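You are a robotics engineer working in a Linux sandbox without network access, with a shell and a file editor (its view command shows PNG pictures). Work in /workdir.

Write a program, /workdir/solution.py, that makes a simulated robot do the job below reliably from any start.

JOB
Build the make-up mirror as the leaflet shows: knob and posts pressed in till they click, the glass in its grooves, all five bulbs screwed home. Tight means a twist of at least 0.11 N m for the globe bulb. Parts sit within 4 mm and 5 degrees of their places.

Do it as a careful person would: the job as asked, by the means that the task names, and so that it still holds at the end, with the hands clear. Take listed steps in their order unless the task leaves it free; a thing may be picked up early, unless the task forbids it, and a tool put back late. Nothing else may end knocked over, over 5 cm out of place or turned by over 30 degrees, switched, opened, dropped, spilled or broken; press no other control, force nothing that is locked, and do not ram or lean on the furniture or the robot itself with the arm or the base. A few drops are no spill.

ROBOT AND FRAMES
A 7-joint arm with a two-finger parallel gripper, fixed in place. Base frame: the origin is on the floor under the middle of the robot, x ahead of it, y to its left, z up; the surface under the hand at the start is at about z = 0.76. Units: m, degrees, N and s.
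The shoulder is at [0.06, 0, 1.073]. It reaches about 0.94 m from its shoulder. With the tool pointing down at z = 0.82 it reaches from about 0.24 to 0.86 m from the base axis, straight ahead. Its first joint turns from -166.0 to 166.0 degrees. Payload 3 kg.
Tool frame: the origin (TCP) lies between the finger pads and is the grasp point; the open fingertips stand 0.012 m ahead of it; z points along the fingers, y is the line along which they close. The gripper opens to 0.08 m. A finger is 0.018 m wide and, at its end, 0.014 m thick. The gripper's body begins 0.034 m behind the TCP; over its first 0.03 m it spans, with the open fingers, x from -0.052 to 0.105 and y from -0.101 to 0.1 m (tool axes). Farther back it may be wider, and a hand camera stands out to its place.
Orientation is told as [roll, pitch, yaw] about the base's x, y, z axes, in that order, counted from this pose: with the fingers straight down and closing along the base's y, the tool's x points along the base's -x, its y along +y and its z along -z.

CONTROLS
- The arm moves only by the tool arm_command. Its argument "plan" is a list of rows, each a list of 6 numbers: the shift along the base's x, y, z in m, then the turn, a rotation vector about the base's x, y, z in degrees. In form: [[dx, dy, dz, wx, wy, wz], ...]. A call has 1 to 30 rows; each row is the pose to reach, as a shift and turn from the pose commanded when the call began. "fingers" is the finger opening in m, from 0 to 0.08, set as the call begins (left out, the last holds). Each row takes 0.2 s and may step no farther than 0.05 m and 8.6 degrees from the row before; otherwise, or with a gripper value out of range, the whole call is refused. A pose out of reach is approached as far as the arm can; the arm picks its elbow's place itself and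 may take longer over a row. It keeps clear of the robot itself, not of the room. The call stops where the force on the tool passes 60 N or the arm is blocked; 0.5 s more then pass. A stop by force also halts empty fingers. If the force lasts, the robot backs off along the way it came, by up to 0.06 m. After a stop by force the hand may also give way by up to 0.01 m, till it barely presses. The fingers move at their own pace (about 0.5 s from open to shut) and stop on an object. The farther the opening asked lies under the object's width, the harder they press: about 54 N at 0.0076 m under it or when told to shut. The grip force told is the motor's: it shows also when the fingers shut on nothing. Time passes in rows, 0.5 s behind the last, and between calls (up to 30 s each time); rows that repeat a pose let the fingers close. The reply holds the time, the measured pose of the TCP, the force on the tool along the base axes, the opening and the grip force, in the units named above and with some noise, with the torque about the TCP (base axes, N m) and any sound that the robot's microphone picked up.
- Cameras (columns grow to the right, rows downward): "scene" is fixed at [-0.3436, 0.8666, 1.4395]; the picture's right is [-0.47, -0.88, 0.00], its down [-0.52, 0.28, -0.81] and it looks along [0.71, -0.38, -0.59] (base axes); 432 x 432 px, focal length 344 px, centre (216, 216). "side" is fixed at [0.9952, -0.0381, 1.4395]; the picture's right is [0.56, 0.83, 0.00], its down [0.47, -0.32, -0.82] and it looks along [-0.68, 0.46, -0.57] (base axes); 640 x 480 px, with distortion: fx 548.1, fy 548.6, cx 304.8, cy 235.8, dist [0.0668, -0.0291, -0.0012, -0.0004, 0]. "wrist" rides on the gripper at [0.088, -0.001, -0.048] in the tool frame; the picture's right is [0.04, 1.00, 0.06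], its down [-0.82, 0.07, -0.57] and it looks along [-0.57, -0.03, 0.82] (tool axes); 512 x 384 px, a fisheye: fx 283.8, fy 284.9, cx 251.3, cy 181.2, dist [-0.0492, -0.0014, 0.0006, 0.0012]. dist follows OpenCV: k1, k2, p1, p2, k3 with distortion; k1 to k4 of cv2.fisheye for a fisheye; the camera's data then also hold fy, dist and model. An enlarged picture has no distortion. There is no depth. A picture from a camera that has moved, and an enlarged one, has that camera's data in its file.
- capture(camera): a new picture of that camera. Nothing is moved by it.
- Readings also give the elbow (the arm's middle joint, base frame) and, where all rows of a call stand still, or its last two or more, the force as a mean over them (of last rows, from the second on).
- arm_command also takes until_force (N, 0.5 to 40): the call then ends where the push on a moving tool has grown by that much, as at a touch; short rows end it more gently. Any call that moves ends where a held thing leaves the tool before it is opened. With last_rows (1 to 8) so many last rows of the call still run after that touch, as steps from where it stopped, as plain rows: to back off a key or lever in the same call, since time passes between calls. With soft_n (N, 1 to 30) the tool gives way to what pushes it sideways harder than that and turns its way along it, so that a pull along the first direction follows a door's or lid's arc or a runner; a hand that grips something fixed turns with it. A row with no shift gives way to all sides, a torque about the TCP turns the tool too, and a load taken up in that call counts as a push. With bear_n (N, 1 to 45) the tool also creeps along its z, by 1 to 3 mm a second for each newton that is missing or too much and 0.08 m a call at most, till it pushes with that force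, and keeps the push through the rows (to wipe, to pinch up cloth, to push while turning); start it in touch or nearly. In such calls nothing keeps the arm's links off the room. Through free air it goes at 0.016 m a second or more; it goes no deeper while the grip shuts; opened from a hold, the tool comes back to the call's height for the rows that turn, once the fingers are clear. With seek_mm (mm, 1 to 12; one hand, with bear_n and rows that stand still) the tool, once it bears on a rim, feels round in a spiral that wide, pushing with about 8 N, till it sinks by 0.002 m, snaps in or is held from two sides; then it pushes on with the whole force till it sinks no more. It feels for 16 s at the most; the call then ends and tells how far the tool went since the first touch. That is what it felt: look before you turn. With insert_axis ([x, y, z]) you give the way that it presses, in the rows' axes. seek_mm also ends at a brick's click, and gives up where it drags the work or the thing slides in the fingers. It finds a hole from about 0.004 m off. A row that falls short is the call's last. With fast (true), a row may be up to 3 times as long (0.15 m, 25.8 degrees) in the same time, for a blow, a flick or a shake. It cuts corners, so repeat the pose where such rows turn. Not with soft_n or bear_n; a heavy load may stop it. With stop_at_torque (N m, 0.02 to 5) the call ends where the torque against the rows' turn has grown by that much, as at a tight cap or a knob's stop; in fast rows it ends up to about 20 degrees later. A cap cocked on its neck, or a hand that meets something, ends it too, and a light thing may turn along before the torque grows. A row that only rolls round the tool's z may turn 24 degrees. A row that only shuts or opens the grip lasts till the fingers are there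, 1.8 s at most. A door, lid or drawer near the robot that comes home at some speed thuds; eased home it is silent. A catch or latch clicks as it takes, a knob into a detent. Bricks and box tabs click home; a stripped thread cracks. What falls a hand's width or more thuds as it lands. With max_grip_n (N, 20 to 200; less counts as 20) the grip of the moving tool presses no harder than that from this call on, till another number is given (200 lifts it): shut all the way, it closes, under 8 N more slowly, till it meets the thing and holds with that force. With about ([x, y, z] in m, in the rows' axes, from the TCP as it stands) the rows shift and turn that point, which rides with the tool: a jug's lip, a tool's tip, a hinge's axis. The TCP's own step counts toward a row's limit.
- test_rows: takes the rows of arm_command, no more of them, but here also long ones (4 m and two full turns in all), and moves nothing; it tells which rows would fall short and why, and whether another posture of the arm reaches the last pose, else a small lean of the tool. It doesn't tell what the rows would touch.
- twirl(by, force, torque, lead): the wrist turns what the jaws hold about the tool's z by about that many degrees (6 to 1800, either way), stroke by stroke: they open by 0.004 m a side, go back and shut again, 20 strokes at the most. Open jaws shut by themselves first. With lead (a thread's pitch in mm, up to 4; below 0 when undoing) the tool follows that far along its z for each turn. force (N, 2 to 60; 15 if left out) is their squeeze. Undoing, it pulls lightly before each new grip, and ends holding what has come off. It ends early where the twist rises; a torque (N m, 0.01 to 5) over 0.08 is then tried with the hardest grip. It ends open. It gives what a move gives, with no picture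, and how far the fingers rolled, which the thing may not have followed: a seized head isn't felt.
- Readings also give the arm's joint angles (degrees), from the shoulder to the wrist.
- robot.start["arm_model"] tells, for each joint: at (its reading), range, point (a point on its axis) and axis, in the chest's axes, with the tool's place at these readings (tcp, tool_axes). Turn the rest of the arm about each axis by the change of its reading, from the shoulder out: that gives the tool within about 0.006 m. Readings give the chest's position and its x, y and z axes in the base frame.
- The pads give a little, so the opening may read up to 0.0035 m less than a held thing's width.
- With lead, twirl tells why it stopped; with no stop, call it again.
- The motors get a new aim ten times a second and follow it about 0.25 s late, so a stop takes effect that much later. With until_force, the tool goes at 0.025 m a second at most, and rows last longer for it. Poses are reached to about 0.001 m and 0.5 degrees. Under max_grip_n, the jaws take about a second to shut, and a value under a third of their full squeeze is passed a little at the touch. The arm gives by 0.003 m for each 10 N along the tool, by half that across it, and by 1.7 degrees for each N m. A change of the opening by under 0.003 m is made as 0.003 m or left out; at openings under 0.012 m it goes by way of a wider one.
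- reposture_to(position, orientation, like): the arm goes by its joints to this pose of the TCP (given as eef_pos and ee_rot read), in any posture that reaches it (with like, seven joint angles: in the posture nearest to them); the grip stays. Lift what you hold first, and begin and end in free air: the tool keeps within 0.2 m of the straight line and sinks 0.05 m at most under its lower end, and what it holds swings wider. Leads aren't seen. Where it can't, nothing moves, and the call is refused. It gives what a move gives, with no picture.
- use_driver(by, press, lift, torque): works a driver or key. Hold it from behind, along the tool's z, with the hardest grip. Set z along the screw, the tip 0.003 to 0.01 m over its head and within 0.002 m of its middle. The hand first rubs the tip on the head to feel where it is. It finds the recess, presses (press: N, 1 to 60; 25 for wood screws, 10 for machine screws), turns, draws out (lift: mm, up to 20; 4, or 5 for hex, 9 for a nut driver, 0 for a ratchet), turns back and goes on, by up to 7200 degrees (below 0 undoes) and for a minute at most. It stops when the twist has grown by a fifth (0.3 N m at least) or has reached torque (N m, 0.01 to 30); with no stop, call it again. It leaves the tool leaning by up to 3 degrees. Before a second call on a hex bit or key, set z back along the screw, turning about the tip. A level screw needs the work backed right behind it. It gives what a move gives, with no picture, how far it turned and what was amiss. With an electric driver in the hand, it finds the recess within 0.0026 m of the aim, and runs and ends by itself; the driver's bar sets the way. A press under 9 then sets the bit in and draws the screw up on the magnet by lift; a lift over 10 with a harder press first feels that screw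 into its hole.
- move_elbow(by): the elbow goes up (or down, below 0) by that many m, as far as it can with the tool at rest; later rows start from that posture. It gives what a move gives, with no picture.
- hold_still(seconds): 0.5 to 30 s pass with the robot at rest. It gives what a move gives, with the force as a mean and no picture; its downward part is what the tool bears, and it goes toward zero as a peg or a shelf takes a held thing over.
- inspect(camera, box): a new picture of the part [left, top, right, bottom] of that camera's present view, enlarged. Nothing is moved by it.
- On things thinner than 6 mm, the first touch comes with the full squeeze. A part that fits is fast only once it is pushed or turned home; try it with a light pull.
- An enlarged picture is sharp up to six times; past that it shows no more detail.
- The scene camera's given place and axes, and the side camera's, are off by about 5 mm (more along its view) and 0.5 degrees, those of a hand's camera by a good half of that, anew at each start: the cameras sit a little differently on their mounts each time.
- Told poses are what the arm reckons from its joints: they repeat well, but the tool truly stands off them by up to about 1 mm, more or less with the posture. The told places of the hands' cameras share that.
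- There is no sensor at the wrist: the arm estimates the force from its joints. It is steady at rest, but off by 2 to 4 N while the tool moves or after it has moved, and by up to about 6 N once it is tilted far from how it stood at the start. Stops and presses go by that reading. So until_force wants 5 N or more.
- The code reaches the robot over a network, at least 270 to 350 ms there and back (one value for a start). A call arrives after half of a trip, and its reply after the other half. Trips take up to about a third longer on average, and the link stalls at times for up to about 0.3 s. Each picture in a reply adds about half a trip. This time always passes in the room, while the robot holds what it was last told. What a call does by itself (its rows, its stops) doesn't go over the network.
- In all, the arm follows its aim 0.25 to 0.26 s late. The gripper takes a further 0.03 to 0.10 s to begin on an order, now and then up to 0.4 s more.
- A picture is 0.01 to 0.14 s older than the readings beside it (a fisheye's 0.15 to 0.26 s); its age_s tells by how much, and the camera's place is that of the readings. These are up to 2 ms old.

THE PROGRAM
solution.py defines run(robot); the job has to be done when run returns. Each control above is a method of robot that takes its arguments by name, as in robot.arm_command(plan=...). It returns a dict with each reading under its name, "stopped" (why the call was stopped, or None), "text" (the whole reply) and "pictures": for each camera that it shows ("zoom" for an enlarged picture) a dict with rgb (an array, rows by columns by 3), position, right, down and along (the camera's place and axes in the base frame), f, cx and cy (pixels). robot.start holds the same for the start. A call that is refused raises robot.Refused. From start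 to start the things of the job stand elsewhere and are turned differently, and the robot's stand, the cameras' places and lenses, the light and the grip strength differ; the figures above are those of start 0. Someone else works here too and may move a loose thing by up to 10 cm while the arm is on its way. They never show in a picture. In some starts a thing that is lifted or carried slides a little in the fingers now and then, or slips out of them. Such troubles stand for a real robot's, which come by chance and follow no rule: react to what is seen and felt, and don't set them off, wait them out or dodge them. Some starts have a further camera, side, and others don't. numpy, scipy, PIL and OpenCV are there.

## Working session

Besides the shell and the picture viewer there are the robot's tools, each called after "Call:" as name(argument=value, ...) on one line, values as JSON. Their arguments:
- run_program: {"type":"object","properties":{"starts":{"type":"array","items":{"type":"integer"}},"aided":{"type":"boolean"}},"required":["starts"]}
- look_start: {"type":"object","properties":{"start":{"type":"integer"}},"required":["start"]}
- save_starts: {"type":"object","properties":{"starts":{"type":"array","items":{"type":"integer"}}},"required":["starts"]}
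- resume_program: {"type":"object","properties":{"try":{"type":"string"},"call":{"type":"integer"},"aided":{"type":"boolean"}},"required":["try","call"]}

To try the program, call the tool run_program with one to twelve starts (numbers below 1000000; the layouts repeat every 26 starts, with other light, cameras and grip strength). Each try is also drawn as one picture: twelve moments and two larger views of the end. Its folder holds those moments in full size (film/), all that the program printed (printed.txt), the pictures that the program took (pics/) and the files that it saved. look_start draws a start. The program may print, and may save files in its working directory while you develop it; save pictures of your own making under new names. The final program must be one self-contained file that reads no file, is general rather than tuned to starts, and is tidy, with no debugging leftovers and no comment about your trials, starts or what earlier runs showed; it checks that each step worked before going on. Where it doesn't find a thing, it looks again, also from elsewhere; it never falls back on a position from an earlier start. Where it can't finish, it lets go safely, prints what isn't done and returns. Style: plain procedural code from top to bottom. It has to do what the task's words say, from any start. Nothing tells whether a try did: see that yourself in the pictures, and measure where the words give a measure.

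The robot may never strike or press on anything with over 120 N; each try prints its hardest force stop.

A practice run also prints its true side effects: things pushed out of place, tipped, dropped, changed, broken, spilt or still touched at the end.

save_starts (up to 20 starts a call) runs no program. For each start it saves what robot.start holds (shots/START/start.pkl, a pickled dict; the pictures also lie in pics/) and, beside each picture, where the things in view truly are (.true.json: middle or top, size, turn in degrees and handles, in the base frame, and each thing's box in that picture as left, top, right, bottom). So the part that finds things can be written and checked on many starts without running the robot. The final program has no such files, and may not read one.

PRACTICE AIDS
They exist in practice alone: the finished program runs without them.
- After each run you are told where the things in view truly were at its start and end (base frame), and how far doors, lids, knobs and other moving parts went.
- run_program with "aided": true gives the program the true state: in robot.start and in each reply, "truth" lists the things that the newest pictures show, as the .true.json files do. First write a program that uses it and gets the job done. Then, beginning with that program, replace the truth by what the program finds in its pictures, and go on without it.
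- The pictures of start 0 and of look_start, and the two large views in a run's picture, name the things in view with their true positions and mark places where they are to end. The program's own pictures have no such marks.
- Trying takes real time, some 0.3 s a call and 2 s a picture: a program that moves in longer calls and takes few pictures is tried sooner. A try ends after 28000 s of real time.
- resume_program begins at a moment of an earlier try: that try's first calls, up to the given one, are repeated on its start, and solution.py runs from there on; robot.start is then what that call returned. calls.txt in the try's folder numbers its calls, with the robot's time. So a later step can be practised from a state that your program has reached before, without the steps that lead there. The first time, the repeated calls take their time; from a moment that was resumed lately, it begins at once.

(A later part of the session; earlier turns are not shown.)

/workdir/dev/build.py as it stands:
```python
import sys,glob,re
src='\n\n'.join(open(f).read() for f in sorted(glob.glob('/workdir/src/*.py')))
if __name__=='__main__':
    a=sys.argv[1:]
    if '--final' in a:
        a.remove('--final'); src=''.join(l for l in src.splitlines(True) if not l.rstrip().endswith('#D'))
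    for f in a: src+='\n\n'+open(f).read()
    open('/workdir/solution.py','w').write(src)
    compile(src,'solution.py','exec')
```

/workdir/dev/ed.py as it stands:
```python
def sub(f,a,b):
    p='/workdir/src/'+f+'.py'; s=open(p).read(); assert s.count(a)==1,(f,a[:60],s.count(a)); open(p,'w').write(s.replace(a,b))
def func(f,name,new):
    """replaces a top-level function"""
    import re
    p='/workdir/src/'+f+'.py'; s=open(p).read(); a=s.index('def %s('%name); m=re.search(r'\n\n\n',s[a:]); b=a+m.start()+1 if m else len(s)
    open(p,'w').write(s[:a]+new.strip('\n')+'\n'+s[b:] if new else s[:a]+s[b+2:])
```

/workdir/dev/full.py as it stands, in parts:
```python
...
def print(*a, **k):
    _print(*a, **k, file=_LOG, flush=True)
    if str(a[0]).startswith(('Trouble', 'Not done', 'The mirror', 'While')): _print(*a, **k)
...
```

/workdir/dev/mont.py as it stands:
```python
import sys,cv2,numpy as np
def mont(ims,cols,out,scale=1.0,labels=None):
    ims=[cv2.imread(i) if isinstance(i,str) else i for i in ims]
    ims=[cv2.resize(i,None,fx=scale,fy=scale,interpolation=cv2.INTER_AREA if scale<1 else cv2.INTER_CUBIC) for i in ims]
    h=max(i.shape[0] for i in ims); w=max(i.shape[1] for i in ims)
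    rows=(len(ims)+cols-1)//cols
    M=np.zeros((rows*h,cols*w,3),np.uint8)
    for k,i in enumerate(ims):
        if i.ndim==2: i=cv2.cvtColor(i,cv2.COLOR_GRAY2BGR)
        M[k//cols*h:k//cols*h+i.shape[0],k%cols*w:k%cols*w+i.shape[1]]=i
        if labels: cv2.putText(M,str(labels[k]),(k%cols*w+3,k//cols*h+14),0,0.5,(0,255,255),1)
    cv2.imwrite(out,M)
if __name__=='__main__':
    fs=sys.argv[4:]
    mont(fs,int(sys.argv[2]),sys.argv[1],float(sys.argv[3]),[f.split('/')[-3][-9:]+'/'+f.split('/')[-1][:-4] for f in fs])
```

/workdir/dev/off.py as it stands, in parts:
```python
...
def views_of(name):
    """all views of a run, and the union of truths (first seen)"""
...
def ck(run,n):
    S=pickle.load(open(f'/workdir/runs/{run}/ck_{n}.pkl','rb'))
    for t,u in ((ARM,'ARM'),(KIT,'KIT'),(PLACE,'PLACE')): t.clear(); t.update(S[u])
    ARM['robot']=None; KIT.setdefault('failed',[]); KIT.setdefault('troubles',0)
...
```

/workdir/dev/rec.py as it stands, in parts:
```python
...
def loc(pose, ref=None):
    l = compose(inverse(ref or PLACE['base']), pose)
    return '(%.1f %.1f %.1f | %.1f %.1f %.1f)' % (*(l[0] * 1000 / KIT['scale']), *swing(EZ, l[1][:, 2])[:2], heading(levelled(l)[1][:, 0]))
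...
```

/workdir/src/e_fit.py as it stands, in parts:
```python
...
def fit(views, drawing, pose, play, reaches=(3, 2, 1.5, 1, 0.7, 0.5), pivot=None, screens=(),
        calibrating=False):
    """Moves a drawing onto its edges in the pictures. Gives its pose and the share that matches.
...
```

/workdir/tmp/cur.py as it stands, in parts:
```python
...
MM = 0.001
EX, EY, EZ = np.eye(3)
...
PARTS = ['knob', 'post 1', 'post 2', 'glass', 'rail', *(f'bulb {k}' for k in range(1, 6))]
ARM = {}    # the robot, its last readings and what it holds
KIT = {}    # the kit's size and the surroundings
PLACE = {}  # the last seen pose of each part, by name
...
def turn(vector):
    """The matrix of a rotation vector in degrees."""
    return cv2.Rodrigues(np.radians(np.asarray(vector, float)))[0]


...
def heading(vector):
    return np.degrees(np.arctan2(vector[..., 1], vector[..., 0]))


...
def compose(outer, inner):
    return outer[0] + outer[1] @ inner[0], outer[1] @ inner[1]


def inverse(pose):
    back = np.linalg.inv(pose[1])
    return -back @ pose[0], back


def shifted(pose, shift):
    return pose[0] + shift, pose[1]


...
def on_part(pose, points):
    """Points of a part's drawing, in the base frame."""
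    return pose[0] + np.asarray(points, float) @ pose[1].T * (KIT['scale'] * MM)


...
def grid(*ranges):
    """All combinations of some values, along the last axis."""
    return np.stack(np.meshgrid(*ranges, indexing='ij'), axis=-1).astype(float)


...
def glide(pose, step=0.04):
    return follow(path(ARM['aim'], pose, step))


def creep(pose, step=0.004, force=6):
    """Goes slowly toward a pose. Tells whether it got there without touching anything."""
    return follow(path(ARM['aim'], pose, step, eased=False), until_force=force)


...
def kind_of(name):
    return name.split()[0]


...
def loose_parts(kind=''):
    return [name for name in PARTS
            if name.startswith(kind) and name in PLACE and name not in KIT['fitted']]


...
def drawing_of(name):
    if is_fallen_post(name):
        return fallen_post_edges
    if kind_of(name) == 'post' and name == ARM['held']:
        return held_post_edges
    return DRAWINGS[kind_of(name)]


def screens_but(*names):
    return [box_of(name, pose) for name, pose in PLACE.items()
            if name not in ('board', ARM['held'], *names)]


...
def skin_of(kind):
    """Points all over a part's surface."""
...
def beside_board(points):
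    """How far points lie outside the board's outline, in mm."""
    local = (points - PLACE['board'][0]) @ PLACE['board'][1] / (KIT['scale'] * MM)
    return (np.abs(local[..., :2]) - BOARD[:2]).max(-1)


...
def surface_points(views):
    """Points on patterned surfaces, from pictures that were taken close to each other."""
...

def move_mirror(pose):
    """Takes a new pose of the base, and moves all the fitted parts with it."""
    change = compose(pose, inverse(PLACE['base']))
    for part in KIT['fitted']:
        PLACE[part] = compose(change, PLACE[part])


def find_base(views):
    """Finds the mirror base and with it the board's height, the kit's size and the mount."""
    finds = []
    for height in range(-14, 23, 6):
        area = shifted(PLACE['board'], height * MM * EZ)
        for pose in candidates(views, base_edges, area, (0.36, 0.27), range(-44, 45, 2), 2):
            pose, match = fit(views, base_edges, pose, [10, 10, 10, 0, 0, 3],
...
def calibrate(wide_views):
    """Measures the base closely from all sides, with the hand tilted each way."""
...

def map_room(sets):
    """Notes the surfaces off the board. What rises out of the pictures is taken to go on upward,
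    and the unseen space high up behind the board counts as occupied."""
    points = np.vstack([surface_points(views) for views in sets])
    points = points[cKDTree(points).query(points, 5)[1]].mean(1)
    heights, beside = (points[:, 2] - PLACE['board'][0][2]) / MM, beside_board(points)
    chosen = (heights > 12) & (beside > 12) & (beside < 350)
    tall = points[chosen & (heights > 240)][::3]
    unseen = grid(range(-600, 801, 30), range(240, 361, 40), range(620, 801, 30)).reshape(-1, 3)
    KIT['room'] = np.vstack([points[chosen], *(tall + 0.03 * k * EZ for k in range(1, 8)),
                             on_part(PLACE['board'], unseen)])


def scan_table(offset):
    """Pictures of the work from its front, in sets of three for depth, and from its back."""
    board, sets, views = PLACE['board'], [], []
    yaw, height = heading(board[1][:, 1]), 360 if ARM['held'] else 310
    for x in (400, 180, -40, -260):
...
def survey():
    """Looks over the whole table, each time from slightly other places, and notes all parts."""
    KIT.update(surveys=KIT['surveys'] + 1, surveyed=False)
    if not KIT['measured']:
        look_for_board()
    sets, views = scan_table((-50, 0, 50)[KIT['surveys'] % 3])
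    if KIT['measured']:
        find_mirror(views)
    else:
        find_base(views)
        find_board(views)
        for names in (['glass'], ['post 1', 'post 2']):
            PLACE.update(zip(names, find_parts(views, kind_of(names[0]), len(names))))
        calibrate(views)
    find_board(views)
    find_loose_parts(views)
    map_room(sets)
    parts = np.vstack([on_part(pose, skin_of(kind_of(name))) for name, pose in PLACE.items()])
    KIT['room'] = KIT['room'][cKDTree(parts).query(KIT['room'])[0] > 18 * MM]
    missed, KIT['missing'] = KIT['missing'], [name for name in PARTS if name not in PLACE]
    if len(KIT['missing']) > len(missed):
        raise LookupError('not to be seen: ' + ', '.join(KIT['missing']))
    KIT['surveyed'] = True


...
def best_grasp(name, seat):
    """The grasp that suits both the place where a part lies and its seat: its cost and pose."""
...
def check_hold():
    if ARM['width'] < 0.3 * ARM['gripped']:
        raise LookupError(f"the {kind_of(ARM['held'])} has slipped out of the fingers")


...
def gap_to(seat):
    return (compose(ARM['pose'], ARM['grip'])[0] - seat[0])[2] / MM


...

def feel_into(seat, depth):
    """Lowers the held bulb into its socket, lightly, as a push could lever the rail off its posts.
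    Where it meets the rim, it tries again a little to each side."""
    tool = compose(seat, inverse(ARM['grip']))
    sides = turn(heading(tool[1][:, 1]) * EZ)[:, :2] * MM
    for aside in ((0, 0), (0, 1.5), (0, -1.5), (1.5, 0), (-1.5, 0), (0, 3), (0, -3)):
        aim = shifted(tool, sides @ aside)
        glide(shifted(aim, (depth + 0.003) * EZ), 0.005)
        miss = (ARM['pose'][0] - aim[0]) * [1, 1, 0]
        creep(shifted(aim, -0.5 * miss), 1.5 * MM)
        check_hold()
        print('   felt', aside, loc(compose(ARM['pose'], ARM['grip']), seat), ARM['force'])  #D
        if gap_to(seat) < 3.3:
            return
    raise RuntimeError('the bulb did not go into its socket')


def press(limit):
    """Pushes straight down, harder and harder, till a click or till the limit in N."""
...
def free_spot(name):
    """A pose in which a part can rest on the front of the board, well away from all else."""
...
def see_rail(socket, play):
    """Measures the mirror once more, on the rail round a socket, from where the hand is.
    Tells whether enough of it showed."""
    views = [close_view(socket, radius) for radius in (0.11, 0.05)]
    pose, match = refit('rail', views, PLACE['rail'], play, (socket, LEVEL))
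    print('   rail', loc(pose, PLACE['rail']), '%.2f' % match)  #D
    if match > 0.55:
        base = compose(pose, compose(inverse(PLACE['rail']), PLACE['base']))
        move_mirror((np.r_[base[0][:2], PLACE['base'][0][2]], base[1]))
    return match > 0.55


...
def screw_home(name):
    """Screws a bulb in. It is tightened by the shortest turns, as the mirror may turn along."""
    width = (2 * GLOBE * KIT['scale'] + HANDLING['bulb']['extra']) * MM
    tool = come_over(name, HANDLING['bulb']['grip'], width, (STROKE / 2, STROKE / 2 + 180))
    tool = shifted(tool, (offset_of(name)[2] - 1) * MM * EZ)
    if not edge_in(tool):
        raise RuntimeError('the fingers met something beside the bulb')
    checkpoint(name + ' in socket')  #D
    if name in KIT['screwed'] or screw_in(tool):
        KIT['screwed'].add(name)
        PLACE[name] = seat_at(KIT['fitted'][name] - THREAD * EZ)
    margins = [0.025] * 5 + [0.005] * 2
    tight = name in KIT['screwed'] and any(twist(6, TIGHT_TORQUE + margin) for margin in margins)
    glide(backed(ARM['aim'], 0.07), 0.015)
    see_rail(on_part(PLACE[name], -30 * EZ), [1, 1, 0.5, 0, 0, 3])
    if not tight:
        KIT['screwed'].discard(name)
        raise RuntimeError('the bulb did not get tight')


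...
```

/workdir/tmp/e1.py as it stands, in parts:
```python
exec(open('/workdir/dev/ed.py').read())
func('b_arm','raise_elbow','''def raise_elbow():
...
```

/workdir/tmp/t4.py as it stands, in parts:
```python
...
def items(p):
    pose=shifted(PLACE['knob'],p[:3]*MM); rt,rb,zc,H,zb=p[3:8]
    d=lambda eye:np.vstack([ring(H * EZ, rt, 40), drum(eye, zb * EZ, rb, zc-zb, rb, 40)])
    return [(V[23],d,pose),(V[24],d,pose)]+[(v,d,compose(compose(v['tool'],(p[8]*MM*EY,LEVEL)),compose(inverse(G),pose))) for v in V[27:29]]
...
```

View /workdir/tmp/m.jpg

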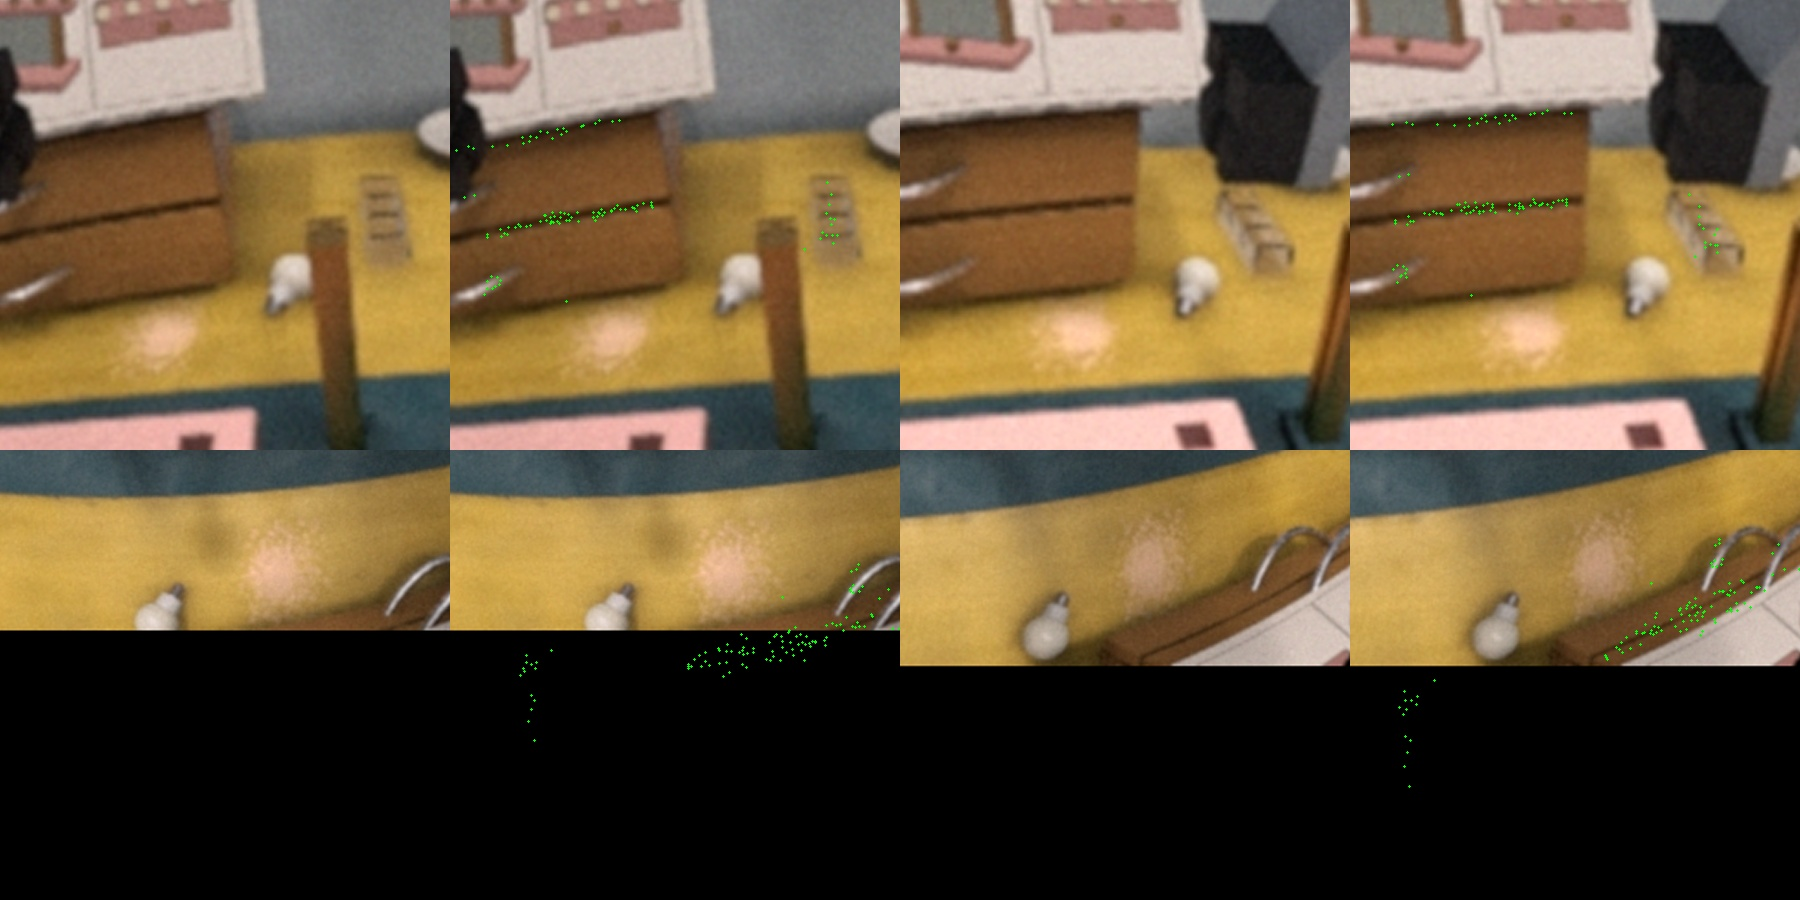

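View /workdir/tmp/m2.jpg

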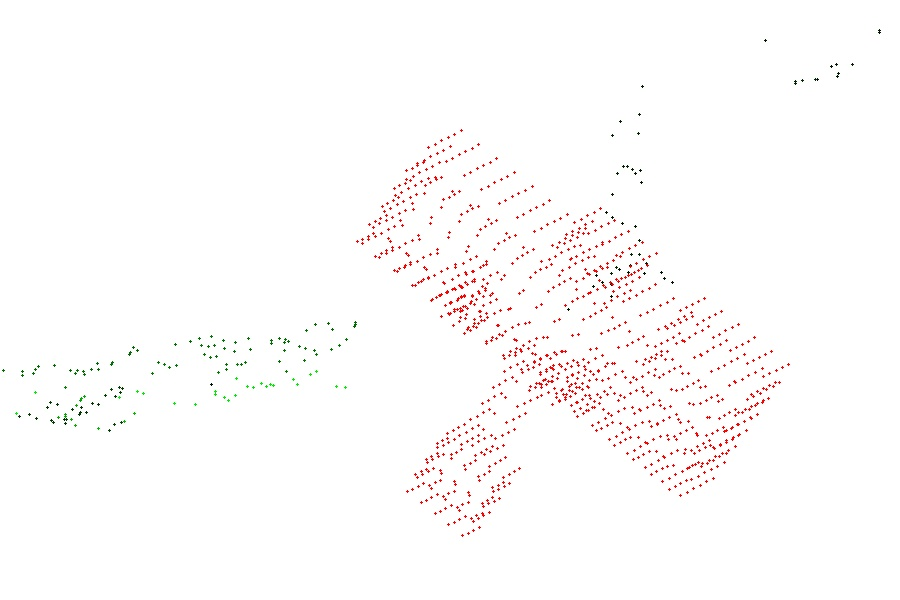

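```bash
cd /workdir; cat > tmp/e2.py <<'E'
exec(open('/workdir/dev/ed.py').read())
func('g_find','map_room','''def map_room(sets):
    """Notes the surfaces off the board, but for the parts. What stands behind the board is taken to
    go on backward, or upward if it is tall, and the unseen space high over it counts as taken."""
    points = np.vstack([surface_points(views) for views in sets])
    points = points[cKDTree(points).query(points, 5)[1]].mean(1)
    parts = np.vstack([on_part(pose, skin_of(kind_of(name))) for name, pose in PLACE.items()])
    points = points[cKDTree(parts).query(points)[0] > 18 * MM]
    middle, axes = PLACE['board']
    (_, behind, heights), beside = ((points - middle) @ axes / MM).T, beside_board(points)
    chosen = (heights > 12) & (beside > 12) & (beside < 350)
    deep = points[chosen & (heights > 45) & (heights < 120) & (behind > 200)]
    tall = points[chosen & (heights > 240)][::3]
    unseen = grid(range(-600, 801, 30), range(240, 361, 40), range(620, 801, 30)).reshape(-1, 3)
    KIT['room'] = np.vstack([points[chosen], on_part(PLACE['board'], unseen),
                             *(deep + 0.025 * k * axes[:, 1] for k in range(1, 4)),
                             *(tall + 0.03 * k * EZ for k in range(1, 8))])
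''')
sub('g_find','''    parts = np.vstack([on_part(pose, skin_of(kind_of(name))) for name, pose in PLACE.items()])
    KIT['room'] = KIT['room'][cKDTree(parts).query(KIT['room'])[0] > 18 * MM]
''','')
func('h_hand','feel_into','''def feel_into(seat, depth):
    """Lowers the held bulb into its socket, lightly, as a push could lever the rail off its posts.
    Where it stops short, it tries a little to each side: on the rim the height then changes,
    on the thread it does not."""
    tool, gaps = compose(seat, inverse(ARM['grip'])), []
    sides = turn(heading(tool[1][:, 1]) * EZ)[:, :2] * MM
    for aside in ((0, 0), (0, 1.5), (0, -1.5), (1.5, 0), (-1.5, 0), (0, 3), (0, -3)):
        aim = shifted(tool, sides @ aside)
        glide(shifted(aim, (depth + 0.003) * EZ), 0.005)
        miss = (ARM['pose'][0] - aim[0]) * [1, 1, 0]
        creep(shifted(aim, -0.5 * miss), 1.5 * MM)
        check_hold()
        print('   felt', aside, loc(compose(ARM['pose'], ARM['grip']), seat), ARM['force'])  #D
        gaps.append(gap_to(seat))
        if gaps[-1] < 3.3 or (len(gaps) > 4 and gaps[-1] < 5.5 and np.ptp(gaps[-4:]) < 1):
            return
    raise RuntimeError('the bulb did not go into its socket')
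''')
E
python tmp/e2.py; cat src/i_room.py; python - <<'E'
import glob,re,numpy as np
v=[]
for f in sorted(glob.glob('/workdir/runs/044*/dev.txt')):
    L=open(f).read().split('\n')
    for a,b in zip(L,L[1:]):
        if 'twirl' in a and b.startswith('   rail'): v.append(float(b.split()[-1]))
print(np.sort(v))
E
```

```text
# ------------------------------------------------------------------ making room

def free_spot(name):
    """A pose in which a part can rest on the front of the board, well away from all else."""
    kind, board = kind_of(name), PLACE['board']
    spots = on_part(board, grid(range(-300, 301, 15), range(-125, -50, 10), [0]).reshape(-1, 3))
    span = np.linspace(-1, 1, 9)[:, None] * box_of(name, board)[2][0] * board[1][:, 0]
    parts = np.array([pose[0] for other, pose in PLACE.items() if other not in (name, 'board')])
    bare, apart = (cKDTree(points[:, :2]).query((spots[:, None] + span)[..., :2])[0].min(1)
                   for points in (obstacles(name).data, parts))
    spot = spots[np.argmax(np.minimum(bare, 0.4 * apart))]
    if kind != 'bulb':
        return spot, board[1]
    axes = PLACE[name][1]
    lying = turn(heading(axes[:, 2]) * EZ) @ turn(71 * EY)[:, 2]
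    return spot + GLOBE * KIT['scale'] * MM * EZ, turn(swing(axes[:, 2], lying)) @ axes


def clipped_spot():
    """A pose of the glass in one or both of its clips, away from a loose knob, or None."""
    board, around, best = PLACE['board'], obstacles('glass', 'board'), (None, -1)
    for shift in (0, -50, 50, -90, 90, 120):
        spot = on_part(board, CLIPS + shift * EX), board[1]
        skin = on_part(spot, skin_of('glass'))
        knobs = [cKDTree(skin).query(PLACE[name][0])[0] for name in loose_parts('knob')]
        apart = min([0.07, *knobs])
        if around.query(skin)[0].min() > 9 * MM:
            best = best_of([best, (spot, apart - abs(shift) * MM / 10)])
    return best[0]


def see_clips(spot):
    """Measures the clips. Gives the held glass's pose in them, corrected."""
    clips = on_part(PLACE['board'], CLIPS), PLACE['board'][1]
    tops = on_part(clips, [[-56, 0, 23], [56, 0, 23]])
    go_and_see('clips', tops, way_into(spot)[1] @ ARM['grip'][1].T, 0.24)
    views = [close_view(top, 0.035) for top in tops]
    pose, match = refit('clips', views, clips, [3, 3, 0.3, 0, 0, 1.5])
    print('   clips', loc(pose, clips), '%.2f' % match)  #D
    if match < 0.3:
        raise LookupError('the clips are not where they were')
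    return compose(pose, compose(inverse(clips), spot))


def set_aside(name):
    """Puts a part down on a free spot; the glass, which topples easily, goes into its clips."""
    in_clips = name == 'glass' and (ARM['held'] or not KIT['clipped']) and clipped_spot()
    spot, depth = (in_clips, 22 * KIT['scale'] * MM) if in_clips else (free_spot(name), 0)
    print('   setting aside', name, loc(PLACE[name]), 'to', loc(spot))  #D
    if not ARM['held'] and not pick_up(name, spot):
        raise RuntimeError(f'the {kind_of(name)} is stuck')
    lower_into(hover_over(see_clips(spot) if in_clips else spot, depth), depth)
    let_go()
    KIT['clipped'] |= bool(in_clips)
    locate(name, pictures_of(name, PLACE[name]))
    checkpoint(name + ' aside')  #D


def rock_post():
    """Rocks the gripped post about its foot, under a pull that is too light to lift the board.
    Tells whether it came out."""
    tool, post, idle = ARM['pose'], compose(ARM['pose'], ARM['grip']), ARM['force'][2]
    foot, shares = on_part(post, 7 * EZ), (1 - np.cos(np.linspace(0, np.pi, 31)[1:])) / 2
    for sway in (angle * post[1][:, 1] for angle in (22, -22, 16, -16, 11, -11)):
        spins = [turn(share * sway) for share in shares[9::5]]
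        poses = [(foot + spin @ (tool[0] - foot), spin @ tool[1]) for spin in spins]
        if leeway(poses, ARM['width'], obstacles()).min() > 2:
            break
    else:
        return False
    print('   rocking', sway, idle)  #D
    for _ in range(5):
        for sign in (1, -1):
            pull = idle - ARM['force'][2]
            follow([shifted(ARM['aim'], 0.3 * MM * (11 - pull) * EZ)])
            rows = [[0, 0, share * MM, *(sign * share * sway).tolist()] for share in shares]
            about = ARM['aim'][1] @ tool[1].T @ (foot - tool[0])
            note(ARM['robot'].arm_command(plan=rows, about=about.tolist()))
            print('     rock', (ARM['pose'][0] - tool[0]) * 1000, ARM['force'])  #D
            check_hold()
        if idle - ARM['force'][2] < 5 and ARM['pose'][0][2] > tool[0][2] + 4 * MM:
            return pull_up()
    return False


def work_loose(name, seat):
    """Walks a wedged post out of its holder. As that jolts the board, it clips the glass first."""
    if kind_of(name) != 'post':
        raise RuntimeError(f'the {kind_of(name)} is stuck')
    if loose_parts('glass') and not KIT['clipped']:
        set_aside('glass')
    KIT['surveyed'] = False
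    for _ in range(10):
        take_hold(name, seat)
        free = rock_post()
        look_in_hand()
        if free:
            return
        let_go()
    raise RuntimeError('the post is stuck in its holder')


def cost_with(changes, name, seat):
    """What a part's best grasp would cost if some parts were in other places."""
    before = dict(PLACE)
    PLACE.update(changes)
    cost = best_grasp(name, seat)[0]
    PLACE.clear()
    PLACE.update(before)
    return cost


def make_room(name, seat):
    """Lays a part more handily, or else takes a neighbour out of its way."""
    spot, gone = free_spot(name), {}
    if cost_with({}, name, spot) + cost_with({name: spot}, name, seat) < np.inf:
        return set_aside(name)
    by_distance = sorted(loose_parts(), key=lambda other: length(PLACE[other][0] - PLACE[name][0]))
    for other in by_distance[1:]:
        if cost_with({}, other, free_spot(other)) < np.inf:
            gone[other] = shifted(PLACE[other], -EZ)
            if min(cost_with(gone, name, goal) for goal in (seat, spot)) < np.inf:
                return set_aside(other)
    raise RuntimeError(f'there is no room to grip the {kind_of(name)}')


def draw_near():
    """Slides the base toward the robot, if an upright hand could not reach all its bulbs."""
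    base, shifts = PLACE['base'], np.arange(0, 101, 5)
    tops = on_part(base, SEATS['bulb'] + grid([0], -shifts, [45])[0]).reshape(-1, 3)
    slack = postures([(top, tool_axes(heading(top))) for top in tops])[1].reshape(-1, 5).min(1)
    if slack[0] > 6:
        return
    shift = shifts[np.argmax(np.minimum(slack, 16))]
    print('   drawing near by', shift, slack[:8])  #D
    for name in loose_parts('bulb'):
        x, y, _ = compose(inverse(base), PLACE[name])[0] / MM
        if abs(x) < BASE[0] + 40 and 0 < -y < BASE[1] + shift + 40:
            set_aside(name)
    tools = [(on_part(base, [x, BASE[1] + 20 - pitch / 2, 24]), base[1] @ tool_axes(90, pitch))
             for pitch in (0, -8, -16) for x in (0, -25, 25)]
    tool = come_to(tools, 0.08, 'behind the base')
    forward = -MM * base[1][:, 1]
    pushed = edge_in(tool) and creep(shifted(tool, (shift + 10) * forward), 0.002, 14)
    glide(shifted(ARM['aim'], -5 * forward))
    glide(shifted(ARM['aim'], 0.06 * EZ), 0.012)
    move_mirror(shifted(base, shift * forward))
    survey()
    if not pushed:
        raise RuntimeError('the base did not slide')


def clear_back():
    """Fetches the bulbs that the finished mirror would shut in. Gives those that have to wait."""
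    built = dict(zip(PARTS[:5], (seat_at(point) for points in SEATS.values() for point in points)))
    waiting = []
    for name in loose_parts('bulb'):
        later = cost_with(built, name, free_spot(name))
        now = cost_with({}, name, free_spot(name)) if later > 15 else later
        if now == np.inf or now > 20 and len(vacant('post')) == 2:
            waiting.append(name)
        elif later > now + 4:
            set_aside(name)
    return waiting
[0.15 0.16 0.49 0.53 0.54 0.54 0.65 0.72 0.73 0.74 0.75 0.76 0.78 0.79
 0.81 0.81 0.82 0.84 0.84 0.85 0.86 0.86 0.86 0.87 0.87 0.87 0.87 0.88
 0.89 0.89 0.89 0.89 0.89 0.89 0.9  0.9  0.9  0.9  0.9  0.9  0.91 0.92
 0.93 0.93 0.93 0.93 0.93 0.93 0.93 0.94 0.95 0.95 0.95 0.96 0.97]
```

```bash
cd /workdir; cat > tmp/mr.py <<'E'
exec(open('/workdir/dev/off.py').read())
import re,io,contextlib
runs=sorted(glob.glob('/workdir/runs/04[234]_*')+glob.glob('/workdir/runs/035_*'))[int(sys.argv[1])::2]
for r in runs:
    run=r.split('/')[-1]
    try: n=int(re.search(r'== survey: call (\d+)',open(r+'/dev.txt').read()).group(1))
    except Exception: continue
    ck(run,n)
    names=[b for b in loose_parts('bulb') if compose(inverse(PLACE['board']),PLACE[b])[0][1]>0.14]
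    if not names: continue
    V,T=views_of(run); ck(run,n); ARM['width']=0.08
    W=[v for v in V if v['rgb'].shape[:2]==(384,512) and v['call']<=n][-17:]
    old=KIT['room']; map_room([W[k:k+3] for k in (0,3,6,9)]); new=KIT['room']
    out=[]
    for b in names:
        c=[]
        for R in (old,new):
            KIT['room']=R; c.append(best_grasp(b,free_spot(b))[0])
        out.append('%s %.1f>%.1f'%((compose(inverse(PLACE['board']),PLACE[b])[0][:2]*1000).round(),*c))
    print(run,int(run.split('start')[1])%26,len(old),len(new),*out,flush=True)
E
(timeout 560 python tmp/mr.py 0 > tmp/mr0.txt 2>&1 &); timeout 560 python tmp/mr.py 1 > tmp/mr1.txt 2>&1; sleep 5; cat tmp/mr0.txt tmp/mr1.txt
```

```text
035_start20 20 2503 3178 [157. 219.] 8.7>8.7 [319. 178.] 7.5>7.5
035_start22 22 3088 3547 [268. 200.] 13.7>13.7 [276. 167.] 11.8>11.8
035_start24 24 2292 2850 [361. 144.] 4.8>4.8 [260. 186.] 4.6>4.6
042_start51 25 2439 2949 [239. 167.] 6.9>6.9 [352. 176.] 7.9>7.9
042_start57 5 2097 2640 [107. 182.] 19.6>19.6 [197. 174.] 9.7>9.7
042_start64 12 2838 3420 [362. 184.] 6.4>6.4 [-14. 180.] 9.6>9.6
043_start40 14 2560 2932 [125. 184.] 9.9>9.9
043_start53 1 2247 2772 [275. 199.] 33.5>33.5
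043_start65 13 2421 2886 [248. 168.] 7.4>7.4
043_start68 16 2734 3349 [410. 221.] 4.3>4.3 [110. 169.] inf>inf
044_start10421 21 2184 2655 [405. 174.] 5.7>5.7
044_start130001 1 2434 3010 [277. 193.] 15.7>15.7
044_start26016 16 2654 3179 [409. 219.] 4.4>4.4 [109. 170.] inf>inf
035_start21 21 2746 3079 [406. 172.] 5.3>5.3
035_start23 23 2423 2888 [167. 185.] 9.3>9.3
035_start25 25 2122 2569 [347. 175.] 7.6>7.6 [244. 168.] 6.9>6.9
042_start48 22 2736 3312 [276. 167.] 11.0>11.0 [275. 209.] 11.7>11.7
042_start54 2 2539 2989 [192. 175.] 9.2>9.2
042_start58 6 2712 3183 [340. 143.] 5.2>5.2 [229. 185.] 4.8>4.8
042_start60 8 2104 2518 [ 83. 204.] 8.1>8.1
042_start63 11 2933 3533 [-63. 191.] 18.1>18.1
043_start55 3 2553 3066 [ 93. 183.] 11.0>11.0
043_start67 15 2411 2960 [261. 160.] 7.3>7.3
043_start69 17 2311 2806 [340. 182.] 8.2>8.2 [164. 177.] 11.2>11.2
043_start73 21 2346 2880 [413. 172.] 5.2>5.2
044_start1060 20 3054 3636 [138. 250.] 11.8>12.7 [316. 179.] 6.9>6.9
044_start260011 11 3149 3932 [-62. 198.] inf>inf
044_start2623 23 2173 2527 [167. 186.] 9.1>9.1
044_start52005 5 2476 3016 [198. 164.] 11.0>11.0 [116. 179.] 18.2>18.2
044_start780008 8 2264 2783 [ 92. 200.] 6.7>6.7
044_start7822 22 2490 2991 [275. 167.] 10.5>10.5 [268. 201.] 12.0>12.0
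```

```bash
cd /workdir; cat > tmp/ro.py <<'E'
exec(open('/workdir/dev/off.py').read())
import re
for r in sorted(glob.glob('/workdir/runs/04[234]_*')+glob.glob('/workdir/runs/035_*')):
    run=r.split('/')[-1]
    try: ns=[int(x) for x in re.findall(r'== survey: call (\d+)',open(r+'/dev.txt').read())][1:]
    except Exception: continue
    if not ns: continue
    V,T=views_of(run)
    for n in ns:
        ck(run,n)
        W=[v for v in V if v['rgb'].shape[:2]==(384,512) and v['call']<=n][-17:]
        W=W[0:12:3]+W[12:]
        print(run,n,ARM['held'],*['%s %.2f'%(name,fit(W,drawing_of(name),PLACE[name],[1]*6,(4,3,2,1.5),screens=screens_but(name))[1]) for name in KIT['fitted']],flush=True)
E
timeout 560 python tmp/ro.py; cat src/e_fit.py | sed -n 1,92p
```

```text
035_start22 353 None base 0.78 knob 0.78 post 2 0.69 post 1 0.82 glass 0.00 rail 0.73 bulb 2 0.78
035_start22 414 None base 0.77 knob 0.81 post 2 0.81 post 1 0.81 glass 0.00 rail 0.75 bulb 2 0.74
035_start24 216 None base 0.74 knob 0.77 post 2 0.68
042_start48 116 None base 0.67
042_start48 649 bulb 3 base 0.73 knob 0.76 post 1 0.66 post 2 0.71 glass 0.00 rail 0.64 bulb 2 0.70 bulb 1 0.65 bulb 4 0.68
043_start68 140 None base 0.62
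043_start68 640 None base 0.70 knob 0.68 post 1 0.62 post 2 0.67 glass 0.00 rail 0.58 bulb 1 0.64 bulb 5 0.57 bulb 2 0.58
043_start73 631 None base 0.79 knob 0.70 post 1 0.66 post 2 0.70 glass 0.00 rail 0.62 bulb 2 0.61 bulb 1 0.64 bulb 5 0.65 bulb 3 0.65
044_start10421 402 None base 0.75 knob 0.78 post 2 0.73 post 1 0.78 glass 0.00 rail 0.71 bulb 2 0.69
044_start1060 642 None base 0.73 knob 0.72 post 1 0.70 post 2 0.65 glass 0.00 rail 0.60 bulb 2 0.65 bulb 1 0.62 bulb 5 0.64 bulb 4 0.65
044_start130001 490 None base 0.64 knob 0.56 post 1 0.53 post 2 0.53 glass 0.00 rail 0.47 bulb 1 0.52 bulb 4 0.56
044_start260011 411 bulb 2 base 0.59 knob 0.48 post 2 0.56 post 1 0.53 glass 0.00 rail 0.18
044_start260011 466 bulb 2 base 0.57 knob 0.45 post 2 0.45 post 1 0.47 glass 0.00 rail 0.18
044_start260011 511 bulb 2 base 0.59 knob 0.47 post 2 0.56 post 1 0.52 glass 0.00 rail 0.17
044_start260011 568 bulb 2 base 0.63 knob 0.47 post 2 0.57 post 1 0.51 glass 0.00 rail 0.18
044_start260011 621 bulb 2 base 0.54 knob 0.51 post 2 0.44 post 1 0.43 glass 0.00 rail 0.15
044_start26016 680 bulb 4 base 0.77 knob 0.68 post 1 0.65 post 2 0.74 glass 0.00 rail 0.64 bulb 1 0.62 bulb 5 0.52 bulb 2 0.53 bulb 3 0.68
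044_start5224 557 bulb 5 base 0.67 knob 0.67 post 1 0.71 post 2 0.61 glass 0.00 rail 0.51 bulb 2 0.60 bulb 1 0.56 bulb 4 0.57
044_start5224 701 None base 0.61 knob 0.69 post 1 0.75 post 2 0.67 glass 0.00 rail 0.65 bulb 2 0.55 bulb 1 0.50 bulb 4 0.58 bulb 5 0.58 bulb 3 0.60
# ------------------------------------------------------------------ fitting drawings to pictures

def edges_in(view, drawing, pose, screens):
    """The points and directions of a drawing's edges that a picture can show."""
    edges = drawing((eye_of(view)[0] - pose[0]) @ pose[1] / (KIT['scale'] * MM))
    points, ways = on_part(pose, edges[:, :3]), edges[:, 3:] @ pose[1].T
    seen = in_sight(view, points, screens)
    return points[seen], ways[seen]


def search_edges(view, points, ways, reach):
    """Looks across each edge, reach mm to either side, for the nearest clear one in the picture.

    Gives the directions of the search, the offsets found and a pixel's size in mm, and how
    clear each find is, from 0 to 1.
    """
    sides = unit(np.cross(ways, points - eye_of(view)[0]))
    pixels = project(view, points)
    along = unit(project(view, points + 0.1 * MM * ways) - pixels)
    across = along[:, ::-1] * [-1, 1]
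    gain = ((project(view, points + MM * sides) - pixels) * across).sum(1)
    span = np.maximum(reach * np.abs(gain), 2.0)
    count = int(min(50, np.ceil(2 * np.median(span))))
    shares = np.linspace(-1, 1, 2 * count + 1)
    spots = pixels[:, None] + (shares * span[:, None])[..., None] * across[:, None]
    stride = np.maximum(0.8, span / count)[:, None]
    step = sum(sign * sample(view['tone'], spots + (stride * (sign * across + k * along))[:, None],
                             cv2.INTER_CUBIC) for sign in (-1, 1) for k in (-2, 0, 2))
    step = np.linalg.norm(step, axis=2) / 3
    before, here, after = step[:, :-2], step[:, 1:-1], step[:, 2:]
    merit = ((here >= before) & (here > after)) * here / (here + 1) * np.exp(-shares[1:-1] ** 2)
    best = np.arange(len(points)), merit.argmax(1)
    finer = 0.5 * (before - after)[best] / np.minimum((before + after - 2 * here)[best], -1e-6)
    offsets = (shares[1:-1][best[1]] + np.clip(finer, -1, 1) / count) * span / gain
    clear = (merit[best] > 0) * np.clip((here[best] - 0.25) / 0.6, 0, 1)
    return sides, offsets, 1 / np.abs(gain), clear


def fit(views, drawing, pose, play, reaches=(3, 2, 1.5, 1, 0.7, 0.5), pivot=None, screens=(),
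        calibrating=False):
    """Moves a drawing onto its edges in the pictures. Gives its pose and the share that matches.

    play tells how far it may shift (mm) and turn (degrees) along the pivot's axes. With
    calibrating, the kit's size and the error of the camera's mount are found as well.
    """
    centre, axes = pivot or (pose[0], LEVEL)
    play = np.r_[play, calibrating * np.array([0.03, 3, 3, 3, 0.3, 0.3, 0.3])] + 1e-9
    moved = np.r_[np.zeros(7), calibrating * ARM['mount']] / play
    match = 0.0
    for reach in reaches:
        rows = []
        for view in views:
            points, ways = edges_in(view, drawing, pose, screens)
            if len(points) < 8:
                continue
            sides, offsets, grain, clear = search_edges(view, points, ways, reach)
            eye, eye_axes = eye_of(view)
            rows.append(np.c_[sides @ axes,
                              np.radians(np.cross(points - centre, sides)) @ axes / MM,
                              (sides * (points - pose[0])).sum(1) / MM,
                              -sides @ eye_axes,
                              -np.radians(np.cross(points - eye, sides)) @ eye_axes / MM,
                              offsets, grain, clear])
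        if not rows:
            return pose, 0.0
        rows = np.vstack(rows)
        effect, (offsets, grain, clear) = rows[:, :13] * play, rows[:, 13:].T
        change = np.zeros(13)
        for _ in range(6):
            miss = (effect @ change - offsets) / (0.3 * np.maximum(reach, 1.5 * grain))
            weighted = effect.T * clear / (1 + miss ** 2) / (0.25 + grain ** 2)
            change = np.linalg.solve(weighted @ effect + np.eye(13), weighted @ offsets - moved)
        match = np.mean(clear * np.exp(-((effect @ change - offsets) / (0.3 + 0.6 * grain)) ** 2))
        moved += change
        change *= play
        spin = turn(axes @ change[3:6])
        pose = centre + spin @ (pose[0] - centre) + axes @ change[:3] * MM, spin @ pose[1]
        centre = centre + axes @ change[:3] * MM
        KIT['scale'] *= 1 + change[6]
        ARM['mount'] = ARM['mount'] + change[7:]
    return pose, float(match)


def best_of(finds):
    return max(finds, key=lambda found: found[1])


def ranked(views, drawing, finds, screens):
    """The finds by how many edges match beyond chance, so that none wins by hiding its edges."""
    gains = [(match - 0.35) * sum(len(edges_in(view, drawing, pose, screens)[0]) for view in views)
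             for pose, match in finds]
    return [finds[k] for k in np.argsort(np.negative(gains))]
```

```bash
cd /workdir; cat > tmp/e3.py <<'E'
exec(open('/workdir/dev/ed.py').read())
sub('g_find','''    move_mirror(pose)


def find_board''','''    move_mirror(pose)


def check_rail(views):
    """Takes the rail and the bulbs as loose again, if it is no longer to be seen on the posts."""
    _, match = fit(views, rail_edges, PLACE['rail'], [1] * 6, (4, 3, 2, 1.5),
                   screens=screens_but('rail'))
    for name in PARTS[4:] if match < 0.3 else []:
        KIT['fitted'].pop(name, None)
        KIT['fast'].discard(name)


def find_board''')
sub('g_find','''        calibrate(views)
    find_board(views)
''','''        calibrate(views)
    if 'rail' in KIT['fitted']:
        check_rail(views)
    find_board(views)
''')
sub('j_steps','''    if match > 0.55:
        base''','''    if match > 0.6:
        base''')
sub('j_steps','return match > 0.55','return match > 0.6')
sub('j_steps','''    see_rail(on_part(PLACE[name], -30 * EZ), [1, 1, 0.5, 0, 0, 3])
''','''    if not see_rail(on_part(PLACE[name], -30 * EZ), [1, 1, 0.5, 0, 0, 3]):
        KIT['surveyed'] = False
''')
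E
python tmp/e3.py
cat dev/resume.py; sed -n 1,200p dev/rec.py | cut -c1-200; cat dev/full.py
```

```text
# usage: python dev/resume.py runs/012_start0 CALL 'python statements'   -> builds solution.py
import sys,zlib,base64,os
d,n,code=sys.argv[1:4]
blob=base64.b64encode(zlib.compress(open(f'/workdir/{d}/ck_{n}.pkl','rb').read())).decode()
body=''.join('        '+l+'\n' for l in code.split('\n'))
open('/workdir/tmp/x.py','w').write(f"SNAP=1\nCALL0={n}\nBLOB='{blob}'\ndef run(robot):\n    robot=Rec(robot)\n    resume(robot,BLOB)\n    try:\n{body}    finally:\n        robot.save()\n")
os.system('cd /workdir && python dev/build.py dev/rec.py tmp/x.py')
# ---- dev recorder
import pickle as _pk, time as _time
class Rec:
    def __init__(s, robot):
        s.r = robot; s.start = robot.start; s.Refused = robot.Refused; s.log = []; s.t0=_time.time()
    def __getattr__(s, name):
        def call(**kw):
            try: out = getattr(s.r, name)(**kw)
            except s.Refused as e:
                s.log.append((name, kw, {'refused': str(e)})); raise
            o = dict(out)
            if o.get('pictures'):
                o['pictures'] = {k: dict(p, rgb=cv2.imencode('.png', p['rgb'])[1]) for k, p in o['pictures'].items()}
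            s.log.append((name, kw, o))
            return out
        return call
    def save(s):
        _pk.dump((s.start, s.log), open('log.pkl', 'wb'))
np.set_printoptions(precision=2, suppress=True, linewidth=200)
def levelled(pose):
    return pose[0], turn(swing(pose[1][:, 2], EZ)) @ pose[1]
def loc(pose, ref=None):
    l = compose(inverse(ref or PLACE['base']), pose)
    return '(%.1f %.1f %.1f | %.1f %.1f %.1f)' % (*(l[0] * 1000 / KIT['scale']), *swing(EZ, l[1][:, 2])[:2], heading(levelled(l)[1][:, 0]))
def checkpoint(tag):
    r = ARM['robot']
    if r is None: return
    st = dict(ARM={k: v for k, v in ARM.items() if k != 'robot'}, KIT=dict(KIT), PLACE=dict(PLACE))
    st['ARM']['lens'] = dict(ARM['lens'], rgb=np.zeros((384, 512, 0), np.uint8), tone=None)
    n = sum('refused' not in o for _, _, o in r.log) + globals().get('CALL0', 0)
    _pk.dump(st, open('ck_%d.pkl' % n, 'wb'))
    t = [o['time_s'] for _, _, o in r.log if 'time_s' in o]
    print('== %s: call %d, t %.0f, real %.0f' % (tag, n, t[-1] if t else 0, _time.time() - r.t0))
SHOWN = [0]
def show(name, views, found, drawing):
    if not isinstance(ARM['robot'], Rec): return
    ims = []
    for v in views[-3:]:
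        im = np.ascontiguousarray(v['rgb'][..., ::-1])
        P, _ = edges_in(v, drawing, found[0], screens_but(name))
        for u in project(v, P): cv2.circle(im, tuple(int(x) for x in u * 16), 14, (0, 255, 0), -1, cv2.LINE_AA, 4)
        ims.append(cv2.resize(im, (512, 512))[::-1, ::-1])
    SHOWN[0] += 1
    cv2.imwrite('f%03d_%s_%02d.jpg' % (SHOWN[0], name.replace(' ', ''), found[1] * 100), np.hstack(ims))
def snap_shot(tag):
    if not globals().get('SNAP'): return
    p = compose(ARM['pose'], ARM['grip'])
    v = close_view(p[0], 0.05)
    SHOWN[0] += 1
    cv2.imwrite('f%03d_%s.jpg' % (SHOWN[0], tag), v['rgb'][::-1, ::-1, ::-1])
def resume(robot, blob):
    import base64, zlib
    st = _pk.loads(zlib.decompress(base64.b64decode(blob)))
    ARM.update(st['ARM'], robot=robot); KIT.update(st['KIT']); PLACE.update(st['PLACE']); KIT.setdefault('failed', []); KIT.setdefault('troubles',0)
    if 'eef_pos' in robot.start: print('resumed; pose off', (np.array(robot.start['eef_pos']) - ARM['pose'][0]) * 1000)

def vs_truth(name, pose):
    r = ARM['robot']
    T = [t for _, _, o in getattr(r, 'log', [])[-3:] for t in (o.get('truth') or []) if t['name'].endswith(kind_of(name)) and 'centre' in t]
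    if not T: return ''
    c = on_part(pose, {'base': 20.1, 'knob': 9.2, 'post': 77.5, 'glass': 60, 'rail': 18.1, 'bulb': -10.5}[kind_of(name)] * EZ)
    t = min(T[::-1], key=lambda t: length(t['centre'] - c))
    return 'truth-est %s tilt %d/%.0f' % (np.round((t['centre'] - c) * 1000, 1), t['tilt'], tilt_of(pose[1][:, 2]))
def truth_now(*names, cam='scene'):
    T = ARM['robot'].capture(camera=cam).get('truth') or []
    return ' '.join('%s%s y%d t%d' % (t['name'].split()[-1], (np.array(t['centre']) * 1000).astype(int), t['yaw'], t['tilt']) for t in T if t['name'].split()[-1] in names)
def spin_truth():
    T=ARM['robot'].log[-1][2].get('truth') or []
    r=[t for t in T if t['name'].endswith('rail')]; b=[t for t in T if t['name'].endswith('bulb')]
    if not (r and b): return ''
    b=min(b,key=lambda t:length(t['centre']-ARM['pose'][0]))
    return 'rail %d rel %d off %s'%(r[0]['yaw'],wrapped(b['yaw']-r[0]['yaw']),np.round((b['centre']-ARM['pose'][0])*1000))
class Enough(BaseException): pass
def drop(shift=(0,0,0), tip=(0,0,0)):
    """dev: lets the held part fall, after a shift (mm) and a tip (deg) in the base's axes"""
    B=PLACE['base'][1]; glide((ARM['aim'][0]+B@shift*MM, turn(B@tip)@ARM['aim'][1]),.02)
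    follow([ARM['aim']]+[shifted(ARM['aim'],.03*EZ)]*6,fingers=.08); set_fingers(0); get_clear(); checkpoint('dropped')
def until(count):
    global make_fast
    inner=make_fast
    def make_fast(name):
        inner(name)
        if len(KIT['fast'])>count: raise Enough
    try: keep_building()
    except Enough: pass
_run = run
_print = print
_LOG = open('dev.txt', 'w')
def print(*a, **k):
    _print(*a, **k, file=_LOG, flush=True)
    if str(a[0]).startswith(('Trouble', 'Not done', 'The mirror', 'While')): _print(*a, **k)
def run(robot):
    robot = Rec(robot)
    try: _run(robot)
    finally:
        robot.save(); checkpoint('end')
```

```bash
cd /workdir; python dev/resume.py runs/044_start260011 330 "until(6)"; wc -l solution.py
```

```text
2164 solution.py
```

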